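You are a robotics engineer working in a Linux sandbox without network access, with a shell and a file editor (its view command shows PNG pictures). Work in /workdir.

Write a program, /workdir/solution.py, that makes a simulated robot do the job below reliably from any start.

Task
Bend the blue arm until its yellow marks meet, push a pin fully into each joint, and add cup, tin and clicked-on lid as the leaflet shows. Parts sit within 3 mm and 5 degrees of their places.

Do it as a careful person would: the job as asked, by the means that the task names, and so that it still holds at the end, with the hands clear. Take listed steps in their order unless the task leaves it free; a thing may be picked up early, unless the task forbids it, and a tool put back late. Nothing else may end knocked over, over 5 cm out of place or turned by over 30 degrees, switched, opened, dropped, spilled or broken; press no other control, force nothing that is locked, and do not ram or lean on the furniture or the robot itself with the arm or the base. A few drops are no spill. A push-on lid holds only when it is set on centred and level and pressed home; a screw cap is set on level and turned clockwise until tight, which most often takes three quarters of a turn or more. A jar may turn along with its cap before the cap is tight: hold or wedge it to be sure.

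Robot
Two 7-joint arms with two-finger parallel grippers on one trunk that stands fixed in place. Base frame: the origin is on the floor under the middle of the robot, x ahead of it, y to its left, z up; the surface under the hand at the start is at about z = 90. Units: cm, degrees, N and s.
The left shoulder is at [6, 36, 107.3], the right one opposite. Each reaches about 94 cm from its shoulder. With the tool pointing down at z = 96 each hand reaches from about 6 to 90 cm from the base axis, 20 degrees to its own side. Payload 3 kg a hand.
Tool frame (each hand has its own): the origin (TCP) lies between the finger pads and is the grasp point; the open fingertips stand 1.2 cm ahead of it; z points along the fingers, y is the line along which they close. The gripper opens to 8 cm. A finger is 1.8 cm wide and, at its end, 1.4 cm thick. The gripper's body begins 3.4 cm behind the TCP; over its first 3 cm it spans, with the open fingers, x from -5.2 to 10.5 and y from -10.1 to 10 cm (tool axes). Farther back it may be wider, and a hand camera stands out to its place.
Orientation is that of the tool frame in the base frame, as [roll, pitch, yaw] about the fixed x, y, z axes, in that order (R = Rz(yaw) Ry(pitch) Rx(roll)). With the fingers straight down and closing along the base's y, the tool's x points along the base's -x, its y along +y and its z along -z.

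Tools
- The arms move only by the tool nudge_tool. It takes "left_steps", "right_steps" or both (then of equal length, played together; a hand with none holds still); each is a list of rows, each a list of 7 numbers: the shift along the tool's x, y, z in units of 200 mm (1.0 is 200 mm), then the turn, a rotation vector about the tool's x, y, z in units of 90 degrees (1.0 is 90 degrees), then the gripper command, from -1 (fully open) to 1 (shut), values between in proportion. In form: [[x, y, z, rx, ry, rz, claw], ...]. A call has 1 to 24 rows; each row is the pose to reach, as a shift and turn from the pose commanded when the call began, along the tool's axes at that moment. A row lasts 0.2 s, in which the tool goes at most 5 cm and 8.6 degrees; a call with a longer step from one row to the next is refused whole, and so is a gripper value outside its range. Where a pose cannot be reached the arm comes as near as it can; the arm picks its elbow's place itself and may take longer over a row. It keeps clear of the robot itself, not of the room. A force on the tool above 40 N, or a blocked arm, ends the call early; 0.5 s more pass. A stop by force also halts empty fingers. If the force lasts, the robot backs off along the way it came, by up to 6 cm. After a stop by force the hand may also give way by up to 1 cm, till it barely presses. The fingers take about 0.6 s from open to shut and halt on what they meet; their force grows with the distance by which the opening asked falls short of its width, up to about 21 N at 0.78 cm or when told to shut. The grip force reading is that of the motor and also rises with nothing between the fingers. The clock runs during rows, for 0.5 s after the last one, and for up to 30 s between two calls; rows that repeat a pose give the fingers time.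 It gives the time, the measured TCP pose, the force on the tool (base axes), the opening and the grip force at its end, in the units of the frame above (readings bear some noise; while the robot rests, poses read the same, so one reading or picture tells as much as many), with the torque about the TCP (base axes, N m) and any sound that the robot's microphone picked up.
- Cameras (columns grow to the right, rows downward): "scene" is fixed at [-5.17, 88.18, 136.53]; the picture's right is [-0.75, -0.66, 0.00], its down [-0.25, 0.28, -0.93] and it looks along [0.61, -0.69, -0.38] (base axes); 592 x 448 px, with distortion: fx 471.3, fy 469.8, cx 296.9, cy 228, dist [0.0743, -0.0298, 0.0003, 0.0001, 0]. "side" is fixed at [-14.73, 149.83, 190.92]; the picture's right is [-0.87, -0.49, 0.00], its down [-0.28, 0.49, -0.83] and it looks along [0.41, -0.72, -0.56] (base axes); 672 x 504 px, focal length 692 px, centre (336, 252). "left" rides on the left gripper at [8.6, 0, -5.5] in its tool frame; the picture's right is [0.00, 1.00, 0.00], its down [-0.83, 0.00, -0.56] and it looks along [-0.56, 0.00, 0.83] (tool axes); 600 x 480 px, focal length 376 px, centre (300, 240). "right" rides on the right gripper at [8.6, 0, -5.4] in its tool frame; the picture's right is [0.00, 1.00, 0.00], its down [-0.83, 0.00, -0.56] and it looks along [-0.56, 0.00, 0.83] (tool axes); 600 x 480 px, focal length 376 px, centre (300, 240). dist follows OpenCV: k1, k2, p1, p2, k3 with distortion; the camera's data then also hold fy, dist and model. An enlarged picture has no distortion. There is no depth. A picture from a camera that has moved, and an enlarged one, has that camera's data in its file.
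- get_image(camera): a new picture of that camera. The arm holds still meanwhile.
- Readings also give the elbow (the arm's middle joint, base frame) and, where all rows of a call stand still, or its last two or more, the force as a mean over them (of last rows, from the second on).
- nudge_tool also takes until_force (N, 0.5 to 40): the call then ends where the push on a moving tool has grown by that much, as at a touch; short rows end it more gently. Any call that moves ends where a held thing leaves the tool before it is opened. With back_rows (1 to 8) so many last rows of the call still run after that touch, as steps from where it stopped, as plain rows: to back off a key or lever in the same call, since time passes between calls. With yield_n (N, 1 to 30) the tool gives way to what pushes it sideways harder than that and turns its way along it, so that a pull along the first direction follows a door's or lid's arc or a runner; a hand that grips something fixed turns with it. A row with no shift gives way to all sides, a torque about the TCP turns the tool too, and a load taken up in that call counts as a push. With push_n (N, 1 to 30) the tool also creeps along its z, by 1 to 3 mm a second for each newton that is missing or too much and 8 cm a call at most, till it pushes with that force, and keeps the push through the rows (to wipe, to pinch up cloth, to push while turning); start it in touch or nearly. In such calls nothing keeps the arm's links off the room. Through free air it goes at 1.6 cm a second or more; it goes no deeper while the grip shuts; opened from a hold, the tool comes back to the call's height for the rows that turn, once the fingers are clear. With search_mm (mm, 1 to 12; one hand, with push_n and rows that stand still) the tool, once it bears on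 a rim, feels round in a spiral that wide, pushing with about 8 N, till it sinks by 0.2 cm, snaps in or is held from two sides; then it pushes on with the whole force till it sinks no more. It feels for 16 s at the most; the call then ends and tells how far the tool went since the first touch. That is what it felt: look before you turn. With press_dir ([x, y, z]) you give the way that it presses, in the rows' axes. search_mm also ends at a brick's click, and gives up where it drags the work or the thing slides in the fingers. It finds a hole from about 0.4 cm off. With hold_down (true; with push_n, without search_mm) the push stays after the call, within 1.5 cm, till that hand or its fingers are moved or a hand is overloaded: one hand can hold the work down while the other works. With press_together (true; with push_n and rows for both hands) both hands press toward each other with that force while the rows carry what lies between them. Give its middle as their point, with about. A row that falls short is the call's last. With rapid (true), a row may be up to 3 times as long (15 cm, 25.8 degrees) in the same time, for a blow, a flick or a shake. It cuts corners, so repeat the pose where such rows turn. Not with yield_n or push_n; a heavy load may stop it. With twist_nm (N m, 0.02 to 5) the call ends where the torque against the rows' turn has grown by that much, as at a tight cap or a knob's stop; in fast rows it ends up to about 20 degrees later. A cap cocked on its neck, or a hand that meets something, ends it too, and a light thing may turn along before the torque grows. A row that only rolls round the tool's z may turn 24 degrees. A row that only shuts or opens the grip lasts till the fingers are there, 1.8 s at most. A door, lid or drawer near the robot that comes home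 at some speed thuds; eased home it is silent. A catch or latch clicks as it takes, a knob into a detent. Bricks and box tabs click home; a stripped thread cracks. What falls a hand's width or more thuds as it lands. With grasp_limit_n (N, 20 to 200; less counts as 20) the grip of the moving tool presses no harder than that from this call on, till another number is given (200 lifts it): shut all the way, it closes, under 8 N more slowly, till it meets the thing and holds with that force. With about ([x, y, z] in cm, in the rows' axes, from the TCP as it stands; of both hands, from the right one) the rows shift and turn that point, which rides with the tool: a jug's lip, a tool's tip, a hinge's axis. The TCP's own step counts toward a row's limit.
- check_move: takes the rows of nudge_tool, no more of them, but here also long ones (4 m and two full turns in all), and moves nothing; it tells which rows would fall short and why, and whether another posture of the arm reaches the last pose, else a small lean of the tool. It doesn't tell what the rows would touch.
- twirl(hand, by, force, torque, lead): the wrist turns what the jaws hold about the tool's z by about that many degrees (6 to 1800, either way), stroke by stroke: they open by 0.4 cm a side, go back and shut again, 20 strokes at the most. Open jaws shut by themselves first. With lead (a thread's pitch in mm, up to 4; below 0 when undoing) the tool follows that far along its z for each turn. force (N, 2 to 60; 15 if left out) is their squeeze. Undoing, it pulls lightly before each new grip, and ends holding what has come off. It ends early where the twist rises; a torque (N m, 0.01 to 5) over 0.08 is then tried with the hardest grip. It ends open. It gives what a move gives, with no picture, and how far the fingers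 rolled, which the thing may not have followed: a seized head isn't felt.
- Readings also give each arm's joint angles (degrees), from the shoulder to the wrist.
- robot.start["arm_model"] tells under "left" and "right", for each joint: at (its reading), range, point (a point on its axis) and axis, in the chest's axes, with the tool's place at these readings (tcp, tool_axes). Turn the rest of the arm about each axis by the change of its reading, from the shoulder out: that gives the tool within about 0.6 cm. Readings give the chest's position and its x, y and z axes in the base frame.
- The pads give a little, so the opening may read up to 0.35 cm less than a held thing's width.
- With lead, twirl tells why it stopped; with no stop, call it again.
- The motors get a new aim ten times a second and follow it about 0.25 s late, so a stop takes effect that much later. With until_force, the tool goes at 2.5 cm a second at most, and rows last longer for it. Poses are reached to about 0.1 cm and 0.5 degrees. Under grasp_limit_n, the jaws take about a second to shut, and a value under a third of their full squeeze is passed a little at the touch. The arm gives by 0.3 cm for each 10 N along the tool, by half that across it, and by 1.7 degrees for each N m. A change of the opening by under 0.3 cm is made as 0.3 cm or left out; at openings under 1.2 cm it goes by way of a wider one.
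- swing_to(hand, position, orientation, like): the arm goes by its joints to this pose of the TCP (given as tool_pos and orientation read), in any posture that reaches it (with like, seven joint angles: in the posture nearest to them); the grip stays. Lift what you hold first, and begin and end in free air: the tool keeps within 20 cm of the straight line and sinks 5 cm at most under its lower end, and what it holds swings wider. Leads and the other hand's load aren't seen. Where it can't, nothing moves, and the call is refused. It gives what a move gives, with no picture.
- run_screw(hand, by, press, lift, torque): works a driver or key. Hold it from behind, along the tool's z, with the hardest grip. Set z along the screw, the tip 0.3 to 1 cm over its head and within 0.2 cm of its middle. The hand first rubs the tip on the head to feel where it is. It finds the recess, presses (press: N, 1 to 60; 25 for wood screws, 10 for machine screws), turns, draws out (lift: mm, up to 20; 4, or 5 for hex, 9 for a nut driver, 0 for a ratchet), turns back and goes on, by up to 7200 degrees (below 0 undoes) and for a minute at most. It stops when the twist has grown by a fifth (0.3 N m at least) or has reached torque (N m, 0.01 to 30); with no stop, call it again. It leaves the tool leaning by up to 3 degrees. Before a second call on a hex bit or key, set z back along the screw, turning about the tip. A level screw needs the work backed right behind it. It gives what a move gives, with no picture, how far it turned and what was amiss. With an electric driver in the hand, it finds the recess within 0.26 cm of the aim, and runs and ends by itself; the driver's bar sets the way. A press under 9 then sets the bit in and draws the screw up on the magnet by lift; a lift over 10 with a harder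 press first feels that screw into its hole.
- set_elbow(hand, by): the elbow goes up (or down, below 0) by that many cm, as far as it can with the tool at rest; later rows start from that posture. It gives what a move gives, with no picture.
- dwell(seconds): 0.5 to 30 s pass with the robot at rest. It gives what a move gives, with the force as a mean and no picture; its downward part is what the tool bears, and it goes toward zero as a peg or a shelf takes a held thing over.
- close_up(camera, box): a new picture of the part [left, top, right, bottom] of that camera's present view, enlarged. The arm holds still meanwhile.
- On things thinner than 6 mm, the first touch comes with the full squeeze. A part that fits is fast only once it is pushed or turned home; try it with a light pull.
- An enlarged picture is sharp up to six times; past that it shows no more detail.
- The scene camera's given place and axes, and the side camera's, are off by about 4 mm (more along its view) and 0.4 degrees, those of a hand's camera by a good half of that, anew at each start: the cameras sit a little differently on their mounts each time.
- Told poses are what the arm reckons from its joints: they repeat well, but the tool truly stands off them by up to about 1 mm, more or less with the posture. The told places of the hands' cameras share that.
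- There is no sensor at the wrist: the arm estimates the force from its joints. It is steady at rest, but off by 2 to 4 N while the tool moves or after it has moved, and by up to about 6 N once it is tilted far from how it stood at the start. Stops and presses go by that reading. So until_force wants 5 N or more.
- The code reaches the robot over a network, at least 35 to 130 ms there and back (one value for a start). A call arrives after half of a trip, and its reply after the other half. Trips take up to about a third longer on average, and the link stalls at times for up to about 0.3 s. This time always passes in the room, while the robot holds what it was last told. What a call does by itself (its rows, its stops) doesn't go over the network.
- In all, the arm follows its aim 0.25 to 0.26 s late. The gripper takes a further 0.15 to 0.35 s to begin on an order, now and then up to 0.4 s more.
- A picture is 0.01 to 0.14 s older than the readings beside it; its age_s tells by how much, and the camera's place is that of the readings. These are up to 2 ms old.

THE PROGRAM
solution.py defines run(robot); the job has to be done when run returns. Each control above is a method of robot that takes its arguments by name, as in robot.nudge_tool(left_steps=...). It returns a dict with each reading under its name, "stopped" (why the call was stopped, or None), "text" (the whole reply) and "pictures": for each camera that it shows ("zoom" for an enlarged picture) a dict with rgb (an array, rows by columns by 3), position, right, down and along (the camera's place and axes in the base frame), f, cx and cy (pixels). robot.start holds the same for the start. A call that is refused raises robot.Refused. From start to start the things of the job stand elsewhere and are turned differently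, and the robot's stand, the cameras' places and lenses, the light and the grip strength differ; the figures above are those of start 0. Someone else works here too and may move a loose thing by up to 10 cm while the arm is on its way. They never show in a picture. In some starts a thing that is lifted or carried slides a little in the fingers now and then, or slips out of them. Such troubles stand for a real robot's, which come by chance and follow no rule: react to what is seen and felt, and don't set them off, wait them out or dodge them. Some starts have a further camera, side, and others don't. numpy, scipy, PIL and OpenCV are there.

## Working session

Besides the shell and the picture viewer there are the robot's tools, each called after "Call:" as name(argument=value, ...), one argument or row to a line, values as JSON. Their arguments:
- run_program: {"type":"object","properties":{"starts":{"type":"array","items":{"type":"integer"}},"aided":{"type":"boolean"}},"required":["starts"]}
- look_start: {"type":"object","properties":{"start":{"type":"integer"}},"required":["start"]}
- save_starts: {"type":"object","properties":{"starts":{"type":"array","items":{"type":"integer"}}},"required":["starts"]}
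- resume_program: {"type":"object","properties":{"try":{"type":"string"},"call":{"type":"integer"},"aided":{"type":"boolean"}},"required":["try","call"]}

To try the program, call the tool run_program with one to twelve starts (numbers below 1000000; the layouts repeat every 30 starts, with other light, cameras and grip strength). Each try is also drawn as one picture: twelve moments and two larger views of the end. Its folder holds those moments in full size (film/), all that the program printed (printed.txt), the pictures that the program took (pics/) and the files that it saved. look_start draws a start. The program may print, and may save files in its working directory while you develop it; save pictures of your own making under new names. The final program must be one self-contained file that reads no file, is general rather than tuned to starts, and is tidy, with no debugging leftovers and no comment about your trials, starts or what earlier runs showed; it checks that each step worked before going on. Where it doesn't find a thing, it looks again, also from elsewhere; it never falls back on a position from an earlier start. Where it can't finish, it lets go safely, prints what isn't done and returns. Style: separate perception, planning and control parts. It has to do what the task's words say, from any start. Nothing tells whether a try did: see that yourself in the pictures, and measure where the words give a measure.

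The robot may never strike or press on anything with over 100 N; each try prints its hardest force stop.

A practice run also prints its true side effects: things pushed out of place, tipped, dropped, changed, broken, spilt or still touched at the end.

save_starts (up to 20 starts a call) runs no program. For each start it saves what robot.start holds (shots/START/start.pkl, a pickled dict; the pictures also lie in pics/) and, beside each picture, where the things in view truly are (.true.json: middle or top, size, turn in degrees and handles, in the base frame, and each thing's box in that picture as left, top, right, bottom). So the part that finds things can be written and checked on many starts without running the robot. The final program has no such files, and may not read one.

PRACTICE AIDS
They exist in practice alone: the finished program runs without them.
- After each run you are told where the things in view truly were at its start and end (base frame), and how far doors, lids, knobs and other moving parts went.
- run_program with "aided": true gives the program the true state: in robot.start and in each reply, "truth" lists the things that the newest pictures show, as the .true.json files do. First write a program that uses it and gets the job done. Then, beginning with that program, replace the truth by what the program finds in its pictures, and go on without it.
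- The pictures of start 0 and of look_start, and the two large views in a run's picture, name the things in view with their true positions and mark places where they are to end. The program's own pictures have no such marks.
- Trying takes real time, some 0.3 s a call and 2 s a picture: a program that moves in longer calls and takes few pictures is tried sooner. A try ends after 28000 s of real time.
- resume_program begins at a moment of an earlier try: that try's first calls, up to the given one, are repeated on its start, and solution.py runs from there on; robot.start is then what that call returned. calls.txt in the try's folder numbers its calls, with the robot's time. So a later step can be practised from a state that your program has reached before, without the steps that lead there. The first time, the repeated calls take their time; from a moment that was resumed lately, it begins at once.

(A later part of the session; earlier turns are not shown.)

```bash
cd /workdir && cat src/k_job.py dev/log.py dev/env.py dev/data.py dev/c5.py dev/tplan.py dev/tscene.py; ls . runs shots
```

```text
# --------------------------------------------------------------------------
# The job
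# --------------------------------------------------------------------------

# How far from its mark each joint may stand for its pin to go in.
JOINT_TOLERANCE = (0.5, 0.9, 0.9, 1.0)
TOUCH = {"until_force": 12.0}
ATTEMPTS = 8


class Job:
    def __init__(self, robot):
        self.mover, self.tracker = Mover(robot), Tracker()
        self.scene, self.planner = self.tracker.scene, self.mover.planner
        self.transfers = Transfers(self.planner, self.scene, self.mover.postures)
        self.held = None
        self.filled = {}

    # Looking

    def look_from(self, eye, target, names=HANDS):
        known = self.scene.arm is not None
        obstacles = self.scene.solids() if known else UNKNOWN
        ways = self.mover.cheapest(look_ways(eye, target, obstacles, obstacles if known else ()), names, 60, 4)
        if not ways:
            raise Setback("no place to look from")
        hand = self.mover.begin(ways[0])
        log("  from", hand.name, (hand.aim @ CAMERA).p, hand.joints, ways[0].cost)
        if hand.opening < 8:
            hand.set_gap(8.0)
        return hand

    def survey(self):
        for hand in self.mover.hands.values():
            hand.go(hand.pose.shifted(Z * max(0, 130 - hand.pose.p[2])), pace=4)
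        views = [self.look_from(eye, target, [name]).picture() for name, eye, target in SURVEY]
        if not self.tracker.survey(views):
            raise Setback("the blue arm was not found")
        log("survey", self.scene.arm, self.tracker.mounts, [(t.kind, t.pose.p) for t in self.scene.things], [(k, p.p, azimuth(p.R[:, 0])) for k, (_, p) in self.scene.furniture.items()])

    def observe(self, hand):
        """Take a picture and bring the scene up to date."""
        view = hand.picture()
        view.shows_arm = self.tracker.follow_arm(view)
        self.tracker.follow_parts(view, self.held)
        log("  look", view.shows_arm, self.scene.arm, self.tracker.last.parts[0].tolist(), self.tracker.last.parts[1])
        return view

    def checked(self, hand, ways):
        """The first of the ways that the hand can take from where it stands."""
        for way in sorted(ways, key=lambda way: way.cost):
            if self.planner.still_open(hand.name, way, self.mover.postures(hand.name)):
                return way
        raise Setback("the way is no longer free")

    # Bending

    def bend(self, joint):
        scene = self.scene
        ways = self.mover.cheapest(bend_ways(scene, joint))
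        if not ways:
            raise Setback(f"no way to take hold of the {JOINTS[joint]}")
        hand, grip = self.mover.begin(ways[0]), ways[0].choice
        log("bend", joint, hand.name, hand.joints, ways[0].cost)
        opening = ways[0].steps[0].gap
        self.observe(hand)
        way = self.checked(hand, bend_ways(scene, joint, grip))
        hand.set_gap(opening)
        hand.go(*way.poses[:2])
        try:
            if hand.go(way.poses[2], pace=0.5, **TOUCH):
                raise Setback(f"the hand met something at the {JOINTS[joint]}")
            hand.set_gap(0.0)
            if abs(hand.gap - link_grips(joint)[2]) > 0.5:
                raise Setback(f"the {JOINTS[joint]} is not between the fingers")
            frame = link_poses(scene.arm)[joint + 1]
            turned = hand.turn_about(frame.p, frame.R @ (X if joint else Z), -scene.arm[4 + joint])
            log("  turned", turned, hand.force, (hand.aim.inverse() @ hand.pose).p)
            scene.set_arm(with_angle(scene.arm, joint, scene.arm[4 + joint] + turned))
        finally:
            self.tracker.loosen([joint], 2.0)
            self.tracker.loosen(set(range(4)) - set(self.filled), 0.7)
            hand.set_gap(opening)
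            hand.go(hand.aim.backed(9))
        self.inspect_arm()

    def inspect_arm(self):
        """Look at the blue arm from the side that bears its marks."""
        frame = link_poses(self.scene.arm)[1]
        for eye in (vec(-28, -6, 30), vec(-22, -20, 34), vec(-24, 10, 32)):
            view = self.observe(self.look_from(frame(eye), frame(vec(-4, -7, 15))))
            if view.shows_arm or self.tracker.find_joints([view]):
                return
        raise Setback("the blue arm cannot be made out")

    def align(self, joint):
        """Bring a joint's marks together."""
        for _ in range(ATTEMPTS):
            if abs(self.scene.arm[4 + joint]) < JOINT_TOLERANCE[joint]:
                return
            try:
                self.bend(joint)
            except Setback as setback:
                print(f"Bending the {JOINTS[joint]}: {setback}.")
        raise Setback(f"the marks of the {JOINTS[joint]} do not meet")

    # Carrying

    def pick(self, way):
        thing, hold = way.thing, way.hold
        hand = self.mover.begin(way)
        log("pick", thing.kind, thing.pose.p, hand.name, hand.joints, way.cost, hold.seat.z, hold.width, way.choice)
        hand.set_gap(8.0)
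        was = thing.pose
        view = self.observe(hand)
        if thing not in self.scene.things or not thing.sure:
            raise Setback(f"the {thing.kind} is not where it was")
        log("  seen", thing.view is view, thing.pose.p, thing.pose.z)
        clear, raised, grip = self.checked(hand, pick_ways(self.scene, thing, [hold], way.choice)).poses[:3]
        hand.set_gap(hold.opening)
        hand.go(clear)
        try:
            if hand.go(raised, grip, pace=0.4, **TOUCH):
                raise Setback(f"the hand met something at the {thing.kind}")
            hand.set_gap(0.0)
            log("  grip", hand.gap, hand.force)
            if not self.holds(hand, hold):
                raise Setback(f"the {thing.kind} is not between the fingers")
        except Setback:
            hand.set_gap(hold.opening)
            hand.go(raised, clear, pace=1.0)
            self.observe(hand)
            raise
        self.held, self.hold, self.carrier = thing, hold, hand
        hand.go(raised, clear, pace=1.0)

    @staticmethod
    def holds(hand, hold):
        return hold.width - 0.45 < hand.gap < hold.width + 0.4

    def inspect_load(self):
        """Make sure that the part is still held, and measure how it sits between the fingers."""
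        hand, thing = self.carrier, self.held
        thing.pose = hand.pose @ self.hold.seat
        if not self.holds(hand, self.hold):
            self.held, thing.sure = None, False
            raise Setback(f"the {thing.kind} slipped out of the fingers")
        view = self.observe(hand)
        pose = self.tracker.in_hand(thing, view)
        log("  held", self.tracker.last.quality, self.tracker.last.count, pose and ((view.tool.inverse() @ pose).p, (view.tool.inverse() @ pose).z))
        if pose is not None:
            thing.pose, self.hold = pose, self.hold.seated(view.tool.inverse() @ pose)

    def place(self, way, goal_of):
        thing, hand = self.held, self.mover.begin(way)
        log("place", thing.kind, hand.joints, way.cost, way.choice, way.goal.pose.p)
        for index in (0, 1):
            self.inspect_load()
            way = self.checked(hand, place_ways(self.scene, thing, [self.hold], goal_of(), way.choice))
            hand.go(*way.poses[index:2], pace=1.0)
        goal, poses = way.goal, way.poses
        stopped = hand.go(poses[2], pace=0.2, **TOUCH)
        short = (poses[2].p - hand.pose.p) @ goal.way
        log("  in", stopped, short, hand.force, goal.pose.p)
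        if short > 0.5:
            hand.go(poses[1], poses[0], pace=0.6)
            raise Setback(f"the {thing.kind} did not go in")
        if thing.kind == "lid" and goal.link is not None:
            self.press_lid(hand, goal)
        hand.set_gap(self.hold.opening)
        self.held, thing.pose = None, goal.pose
        if thing.kind == "pin" and goal.link is not None:
            self.press_pin(hand, goal, *poses[3:5])
        hand.go(*poses[-2:], pace=1.0)
        if goal.link is not None:
            self.scene.attach(thing, goal.link)
        hand.set_gap(8.0)
        view = self.observe(hand)
        pose = self.tracker.in_place(thing, goal_of(), view)
        log("  left", self.tracker.last.quality, self.tracker.last.count, pose and ((goal_of().pose.inverse() @ pose).p, (goal_of().pose.inverse() @ pose).z))

    def press_pin(self, hand, goal, behind, home):
        hand.go(behind, pace=0.5)
        hand.set_gap(0.0)
        stopped = hand.go(home.shifted(0.3 * goal.way), pace=0.15, until_force=14.0)
        log("  pressed", stopped, (home.p - hand.pose.p) @ goal.way, hand.force, self.mover.readings["text"][-200:] if "heard" in self.mover.readings["text"] else "")

    def press_lid(self, hand, goal):
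        for k in range(8):
            stopped = hand.go(hand.aim.shifted(0.15 * goal.way), pace=0.1)
            log("  lid", stopped, hand.pose.p, hand.force, "heard" in self.mover.readings["text"])
            if -hand.force @ goal.way > 30:
                break

    def fit(self, kind, goal_of):
        pair = self.transfers.plan(self.scene.loose(kind), goal_of())
        if pair is None:
            raise Setback(f"no way to bring a {kind} to its place")
        self.pick(pair[0])
        if pair[1].goal.link is None:
            self.place(pair[1], lambda: pair[1].goal)
            return self.fit(kind, goal_of)
        self.place(pair[1], goal_of)

    def run(self):
        self.survey()
        for joint in range(4):
            self.align(joint)
        for joint in range(4):
            self.align(joint)
            self.fit("pin", lambda: pin_goal(self.scene, joint))
        self.fit("tin", lambda: tin_goal(self.scene))
        self.fit("lid", lambda: lid_goal(self.scene))
        self.fit("cup", lambda: cup_goal(self.scene))


def run(robot):
    try:
        Job(robot).run()
    except Setback as setback:
        print(f"Not done: {setback}.")


def log(*items):
    def f(x):
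        if isinstance(x, np.ndarray): return "[" + " ".join(f"{v:.2f}" if abs(x).max() < 130 and len(x) != 7 else f"{v:.0f}" for v in x) + "]"
        if isinstance(x, (float, np.floating)): return f"{x:.2f}"
        if isinstance(x, (list, tuple)): return "(" + " ".join(f(v) for v in x) + ")"
        return str(x)
    with open("log.txt", "a") as out: out.write(" ".join(f(x) for x in items) + "\n")
from util import *
import pickle
for f in sorted(glob.glob('/workdir/src/*.py')): exec(compile(open(f).read(),f,'exec'))
def start(s): return pickle.load(open(f'/workdir/shots/{s}/start.pkl','rb'))
def chains(s):
    st=start(s);ch=Pose(st['chest position'],np.array(st['chest axes']).T)
    return {h:Chain(st['arm_model'][h],ch) for h in HANDS}
CAMR=np.column_stack([[0,1,0],unit([-0.8265,0,-0.5629]),unit([-0.5629,0,0.8265])])
def mkview(f,hand='right',gap=8):
    d=load(f);v=View(d,hand,None,gap);v.tool=v.told@Pose((8.6,0,-5.45),CAMR).inverse();v.name=f;return v
def draw(e,agree=None,k=1):
    im=np.clip(255*(e.view.rgb/255)**0.7,0,255).astype(np.uint8);im=cv2.resize(im,None,fx=k,fy=k,interpolation=cv2.INTER_CUBIC)
    for i,p in enumerate(e.pixels):
        c=(0,255,0) if agree is not None and agree[i] else (255,0,0)
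        cv2.circle(im,tuple(int(round(a*16)) for a in (p+.5)*k-.5),12,c,-1,cv2.LINE_AA,4)
    return Image.fromarray(im)
from env import *
import time
os.chdir('/workdir')
from tab import things
exec(open('/workdir/dev/tscene.py').read())
def survey(s):
    d=f'/workdir/runs/{"011" if s==0 else "012"}_start{s}/pics'
    return [mkview(f,'left' if 'left' in f else 'right') for f in sorted(glob.glob(d+'/*.png')) if '000_' not in f]
def tracked(s):
    a,m,c,hp,hR,lp,lR=pickle.load(open('/tmp/c3.pkl','rb'))[s];T=Tracker();T.scene.arm=a;T.mounts=m;T.covariance=c
    T.scene.furniture={'holder':(HOLDER,Pose(hp,hR)),'leaflet':(LEAFLET,Pose(lp,lR))};V=survey(s)
    for v in V: v.camera=T.camera(v,m)
    return T,V
def compare(T,sc):
    out=[]
    for th in sc.things:
        c=[t for t in T.scene.things if t.kind==th.kind and np.linalg.norm(t.pose.p-th.pose.p)<3]
        out.append(f'{th.kind} '+(f'{np.linalg.norm(c[0].pose.p-th.pose.p):.1f}/{angle_between(c[0].pose.z,th.pose.z):.0f}' if c else 'MISSING'))
    return ' | '.join(out)+f' n={len(T.scene.things)}'
def pics(run): 
    return [mkview(f,'left' if 'left' in f else 'right') for f in sorted(glob.glob(f'/workdir/runs/{run}/pics/*.png')) if '000_' not in f]
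from data import *
for s in map(int,sys.argv[1:]):
    sc=truth_scene(things(str(s)));T=Tracker();V=survey(s);t=time.time();T.survey(V)
    print(s,compare(T,sc),'%.1fs'%(time.time()-t))
from env import *
import time
os.chdir('/workdir')
from tab import things
exec(open('/workdir/dev/tscene.py').read())
for s in sys.argv[1:]:
    st=start(s);pl=Planner(st);sc=truth_scene(things(s))
    D=np.diag([-1.,1,-1]);park={}
    for h in HANDS:
        c=pl.chains[h];P=Pose((34,52*SIDE[h],128),D);park[h]=c.solve(P.p[None],P.R[None],c.at[None],40)[0][0]
    now=dict(park)
    post=lambda h:{h:now[h],OTHER[h]:park[OTHER[h]]}
    print('== start',s,sc.arm[:2])
    def go(way,tag):
        t=time.time();r=pl.route(way.hand,way.joints,post(way.hand),way.steps[0]);
        print('   ',tag,way.hand,'cost %.2f'%way.cost,'hops',None if r is None else len(r),'%.1fs'%(time.time()-t),way.joints.round(0),'z',way.steps[2].pose.z.round(2),'x',way.steps[2].pose.R[:,0].round(1),way.choice if isinstance(way.choice,tuple) else '',(way.hold.seat.z.round(2),way.hold.width) if hasattr(way,'hold') else '')
        q=way.joints[None].copy();pl.track(way.hand,[way],q,post(way.hand));now[way.hand]=q[0];now[OTHER[way.hand]]=park[OTHER[way.hand]]
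    for j in range(4):
        t=time.time();ways=pl.clear_ways(bend_ways(sc,j));f=sorted([w for h in HANDS for w in pl.reachable(h,ways,post(h),24)],key=lambda w:w.cost)
        print(' bend',j,len(ways),len(f),'%.1fs'%(time.time()-t))
        if f: go(f[0],'bend')
        sc.arm[4+j]=0
    tr=Transfers(pl,sc,post)
    for kind,gf in [('pin',lambda j=j:pin_goal(sc,j)) for j in range(4)]+[('tin',lambda:tin_goal(sc)),('lid',lambda:lid_goal(sc)),('cup',lambda:cup_goal(sc))]:
        for k in range(3):
            t=time.time();pair=tr.plan(sc.loose(kind),gf());print(' ',kind,'%.1fs'%(time.time()-t),'NONE!!!!!!' if not pair else pair[0].thing.pose.p.round(0))
            if not pair: break
            go(pair[0],'pick');go(pair[1],'place' if pair[1].goal.link is not None else 'lay  ')
            th=pair[0].thing;th.pose=pair[1].goal.pose
            if pair[1].goal.link is not None: sc.attach(th,pair[1].goal.link);break
def truth_scene(truth):
    sc=Scene();T={}
    for t in truth:
        n=t['name'];c=np.array(t['centre'],float)
        T[n]=t
        if 'pin holder' in n: sc.furniture['holder']=(HOLDER,Pose(c-2*Z,spin(Z*t['yaw'])))
        elif 'leaflet' in n:
            R=spin(Z*(t['yaw']+90));sc.furniture['leaflet']=(LEAFLET,Pose(vec(c[0],c[1],90)-R@X*9.6,R))
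        elif 'locking pin' in n:
            u=heading(t['yaw']+90);sc.things.append(Thing('pin',frame_on(c-1.8*u,u)))
        else:
            for k in ('tin','lid','cup'):
                if n.endswith(k): sc.things.append(Thing(k,frame_on(vec(c[0],c[1],90),Z)))
    p=T['blue turret']['pivot']
    sc.arm=vec(p[0],p[1],90,0,*[T['blue '+k]['now'] for k in ('turret','upper arm','forearm','wrist')])
    return sc
.:
__pycache__
build.sh
dev
mont.py
pics
runs
shots
solution.py
src
start0
tab.py

runs:
002_start1
003_start1
004_start1
005_start1
006_start1
007_start1
008_start1
009_start1
010_start0
010_start1
010_start10
010_start11
010_start2
010_start3
010_start4
010_start5
010_start6
010_start7
010_start8
010_start9
011_start0
012_start1
012_start10
012_start11
012_start2
012_start3
012_start4
012_start5
012_start6
012_start7
012_start8
012_start9
013_start1
014_start1
015_start1

shots:
0
1
10
11
2
3
4
5
6
7
8
9
```

View /workdir/runs/015_start1/film.png

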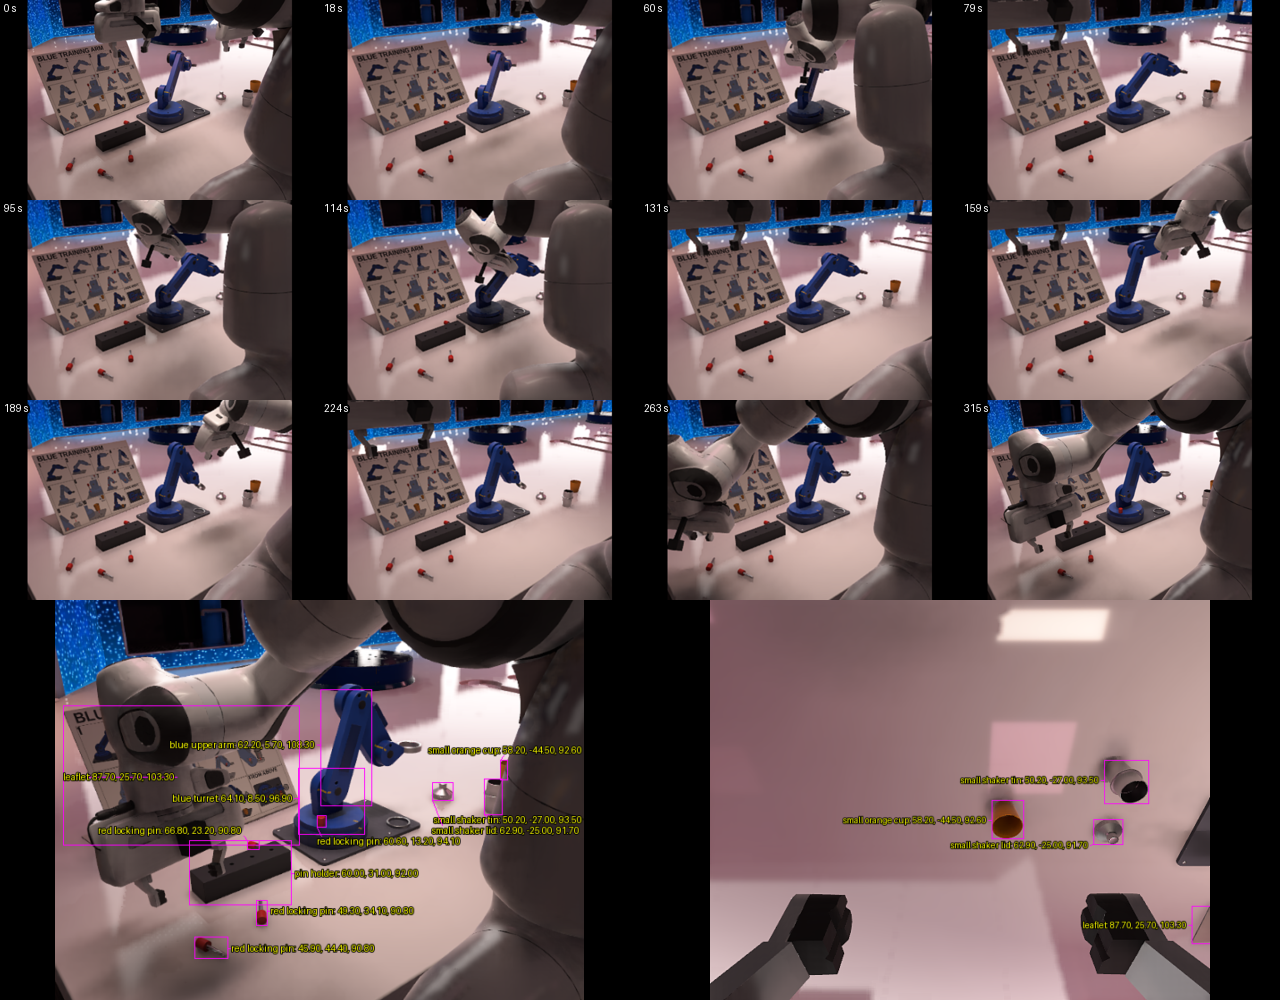

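```bash
cd /workdir && cat runs/015_start1/log.txt; cat runs/015_start1/printed.txt | head -20; tail -5 runs/015_start1/calls.txt; ls runs/015_start1 runs/015_start1/film; cat dev/util.py mont.py tab.py
```

```text
  from right [32 -42 138] [5 -30 -10 110 -2 107 -6] 0.36
  from right [36 -12 138] [15 -15 12 98 12 99 23] 0.37
  from right [50 -28 140] [6 2 -3 77 28 104 -9] 0.38
  from left [38 14 138] [17 -12 10 94 -1 103 30] 0.46
  from left [52 44 141] [-16 13 3 60 21 119 -18] 0.49
  from left [34 46 138] [-17 -24 1 105 5 108 -20] 0.43
survey [63.48 8.65 90.10 -0.20 30.07 30.10 -60.37 45.37] [0.10 0.11 -0.48 -0.08 -0.14 -0.04 -0.06 -0.11 0.07 -0.12 -0.31 0.18] ((cup [58.14 -44.56 90.00]) (pin [47.72 35.25 90.80]) (pin [68.50 23.91 90.80]) (pin [47.59 45.14 90.80]) (pin [55.71 51.34 90.80]) (tin [50.16 -26.92 90.00]) (lid [62.83 -24.95 90.00])) ((holder [60.00 31.00 90.00] 90.00) (leaflet [78.47 26.35 90.00] 9.00))
bend 0 left [8 1 17 116 40 36 -62] 0.62
  look True [63.62 8.79 90.15 -0.16 30.08 30.09 -60.28 45.18] (24 10 56 64 13) [0.92 1.00 0.77 0.83 1.00]
  turned -29.89 [-3.60 -4.60 1.10] [-0.18 -0.08 0.10]
  from right [35.62 2.77 120.15] [-7 -17 51 119 -6 56 49] 0.60
  look True [63.64 8.70 90.17 -0.14 0.53 30.14 -60.14 45.21] (253 77 176 84 120) [0.98 0.86 0.96 1.00 0.88]
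bend 0 left [8 6 11 106 42 61 -90] 0.66
  look True [63.69 8.63 90.20 -0.13 0.64 30.28 -60.21 45.15] (44 11 56 65 8) [0.80 0.91 0.93 0.86 0.75]
  turned -0.51 [-4.20 -2.90 -0.90] [-0.02 -0.04 -0.04]
  from right [35.69 2.64 120.20] [-7 -17 51 119 -5 56 48] 0.60
  look True [63.64 8.61 90.17 -0.13 0.79 30.39 -60.08 45.21] (252 77 175 84 123) [0.95 0.84 0.97 0.99 0.86]
bend 0 left [24 6 -6 106 44 61 -90] 0.68
  look True [63.66 8.67 90.17 -0.13 0.84 30.47 -60.10 45.29] (43 10 56 65 11) [0.79 0.90 0.95 0.82 0.82]
  turned -1.02 [-5.20 -1.50 -0.20] [-0.03 -0.06 -0.00]
  from right [35.63 2.82 120.17] [-5 -16 49 118 -7 57 50] 0.60
  look True [63.66 8.62 90.18 -0.13 0.41 30.45 -60.07 45.33] (254 77 175 84 123) [0.96 0.88 0.95 0.94 0.87]
bend 1 left [-8 7 28 106 40 60 -88] 0.68
  look True [63.69 8.65 90.20 -0.13 0.46 30.54 -60.14 45.28] (44 11 56 65 6) [0.80 0.91 0.96 0.88 0.83]
  turned -30.84 [-11.40 1.50 -6.30] [0.12 -0.24 0.20]
  from right [35.72 2.50 120.20] [31 -11 16 119 -18 58 57] 0.58
  look True [63.66 8.62 90.16 -0.13 0.60 0.29 -59.96 45.28] (250 79 177 52) [0.96 0.86 0.96 0.65]
bend 2 right [29 39 -1 26 -4 116 -64] 1.60
  look True [63.48 8.62 90.13 -0.15 0.56 0.25 -60.15 45.15] (222 14 33 58 24) [0.86 0.57 0.61 0.81 0.79]
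  turned 60.28 [1.10 -4.00 5.20] [0.07 0.00 -0.10]
  from left [35.52 2.42 120.13] [-7 -26 45 127 6 52 34] 0.56
  look True [63.50 8.65 90.06 -0.15 0.59 0.08 1.56 45.14] (253 79 170 112 153) [0.54 0.81 0.85 0.66 0.89]
bend 2 right [10 8 -0 106 61 70 -105] 0.95
  look True [63.40 8.49 90.09 -0.13 0.66 0.16 1.49 45.33] (14 5 43 48 16) [0.86 0.80 0.77 0.58 1.00]
  turned -1.61 [0.30 -0.70 0.20] [-0.03 -0.02 0.03]
  from left [35.46 2.23 120.09] [-8 -26 46 127 6 52 34] 0.56
  look False [63.40 8.49 90.09 -0.13 0.66 0.16 -0.12 45.33] (250 79 170 110 153) [0.48 0.73 0.70 0.54 0.88]
bend 3 right [6 11 -3 118 69 71 -125] 1.65
  look False [63.67 8.62 89.92 -0.15 0.03 0.04 -0.36 45.34] (175 66 46 82 93) [0.63 0.24 0.33 0.40 0.87]
  turned -45.30 [0.30 -2.40 -2.50] [0.06 -0.04 0.06]
  from left [35.66 2.68 119.92] [-7 -26 45 127 6 52 34] 0.56
  look True [63.69 8.63 89.90 -0.15 -0.01 -0.41 -0.38 0.92] (252 78 170 107 172) [0.95 0.83 0.94 0.81 0.81]
pick pin [55.74 51.62 90.80] left [-4 -3 -17 133 18 46 -80] 0.89 [-0.97 -0.00 0.26] 1.60 (0 0)
  look False [63.69 8.63 89.90 -0.15 -0.01 -0.41 -0.38 0.92] (103 17) [0.47 0.65]
  seen True [55.79 51.12 90.80] [0.75 -0.66 0.00]
  grip 1.47 [0.50 1.30 0.60]
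place pin [8 -7 8 143 132 41 32] 2.20 (225 1 1.00) [60.79 13.32 95.80]
  look True [63.45 8.49 89.89 -0.08 0.31 -0.34 -0.31 1.19] (156 50 88 14 60) [0.68 0.76 0.92 0.71 0.80]
  held 0.90 27 ([-0.27 0.03 1.03] [-0.97 -0.01 0.23])
  look True [63.45 8.49 89.93 0.01 0.28 -0.29 -0.29 1.12] (131 62 42 7 14) [0.79 0.89 0.93 1.00 1.00]
  held 1.00 31 ([-0.22 0.00 1.00] [-0.97 -0.01 0.23])
  in False 0.03 [-0.60 0.20 0.60] [60.51 13.16 95.83]
  pressed False 0.04 [-5.20 5.00 7.30] 
  look True [63.44 8.49 89.92 0.02 0.27 -0.24 -0.28 1.19] (181 50 88 20 82) [0.77 0.78 0.92 0.80 0.74]
  left 1.00 26 ([0.18 0.12 0.49] [0.04 0.05 1.00])
pick pin [47.54 45.85 90.80] left [-6 -8 -7 134 -2 69 -182] 1.40 [-0.97 -0.00 0.26] 1.60 (0 0)
  look False [63.44 8.49 89.92 0.02 0.27 -0.24 -0.28 1.19] (0) [0.00]
Not done: the pin is not where it was.
137 305.0 s nudge_tool
138 305.1 s get_image
139 313.3 s swing_to
140 314.5 s nudge_tool
141 314.7 s get_image
runs/015_start1:
calls.txt
film
film.png
log.txt
pics
printed.txt
solution.py

runs/015_start1/film:
00_0s.png
01_18s.png
02_60s.png
03_79s.png
04_95s.png
05_114s.png
06_131s.png
07_159s.png
08_189s.png
09_224s.png
10_263s.png
11_315s.png
import json,numpy as np,cv2,glob,os,sys
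from PIL import Image
sys.path.insert(0,'/workdir')
from mont import mont
def load(f):
    f=f[:-4] if f.endswith('.png') else f
    d=json.load(open(f+'.json'))
    for k in ('position','right','down','along','dist'):
        if k in d: d[k]=np.array(d[k],float)
    d['rgb']=np.array(Image.open(f+'.png').convert('RGB'))
    return d
import sys
from PIL import Image, ImageDraw
def mont(files,out,cols=3,scale=1.0,labels=None):
    ims=[Image.open(f).convert('RGB') if isinstance(f,str) else f for f in files]
    ims=[i.resize((int(i.width*scale),int(i.height*scale)),Image.LANCZOS) for i in ims]
    w=max(i.width for i in ims);h=max(i.height for i in ims)
    rows=(len(ims)+cols-1)//cols
    M=Image.new('RGB',(w*cols,h*rows))
    d=ImageDraw.Draw(M)
    for k,i in enumerate(ims):
        M.paste(i,((k%cols)*w,(k//cols)*h))
        l=labels[k] if labels else (files[k][-32:] if isinstance(files[k],str) else str(k))
        d.text(((k%cols)*w+3,(k//cols)*h+3),l,fill=(255,255,0))
    M.save(out)
if __name__=='__main__':
    mont(sys.argv[4:],sys.argv[1],int(sys.argv[2]),float(sys.argv[3]))
import json,glob,sys,pickle,os
def things(s):
    out=[]
    for f in glob.glob(f'shots/{s}/pics/*.true.json'):
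        for t in json.load(open(f))['things']:
            t=dict(t);t.pop('box',None)
            if t not in out: out.append(t)
    return sorted(out,key=lambda t:t['name'])
if __name__=='__main__':
  for s in sys.argv[1:]:
    st=pickle.load(open(f'shots/{s}/start.pkl','rb'))
    print('==',s,list(st['pictures']),st['left_tool_pos'],st['right_tool_pos'],st['chest position'],'scene',st['pictures']['scene']['position'])
    for t in things(s):
        if 'pivot' in t: print('  ',t['name'],t['pivot'],t['axis'],t['now'],t['shut_open'])
        else: print('  ',t['name'],t['centre'],t['yaw'],t['tilt'],t['size'] if s=='0' or 'pin' not in t['name'] else '')
```

```bash
cd /workdir && ls pics | head -30; ls /tmp/*.png | head -50; for r in runs/00[2-9]*; do echo $r $(ls $r/pics/*.png | wc -l); done
```

```text
/tmp/m.png
/tmp/m2.png
/tmp/m3.png
runs/002_start1 11
runs/003_start1 22
runs/004_start1 31
runs/005_start1 17
runs/006_start1 19
runs/007_start1 1
runs/008_start1 19
runs/009_start1 5
```

```bash
cd /workdir && ls runs/002_start1/pics/*.png runs/003_start1/pics/*.png | xargs -n1 basename | tr '\n' ' '; python3 mont.py /tmp/m.png 4 0.4 runs/002_start1/pics/*.png
```

```text
000_left.png 000_right.png 000_scene.png 000_side.png 001_zoom.png 002_zoom.png 003_zoom.png 004_zoom.png 005_zoom.png 006_zoom.png 007_zoom.png 000_left.png 000_right.png 000_scene.png 000_side.png 001_zoom.png 002_zoom.png 003_zoom.png 004_zoom.png 009_left.png 010_zoom.png 012_left.png 013_zoom.png 016_left.png 017_zoom.png 021_right.png 022_zoom.png 024_right.png 025_zoom.png 028_right.png 029_zoom.png 031_right.png 032_zoom.png 
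```

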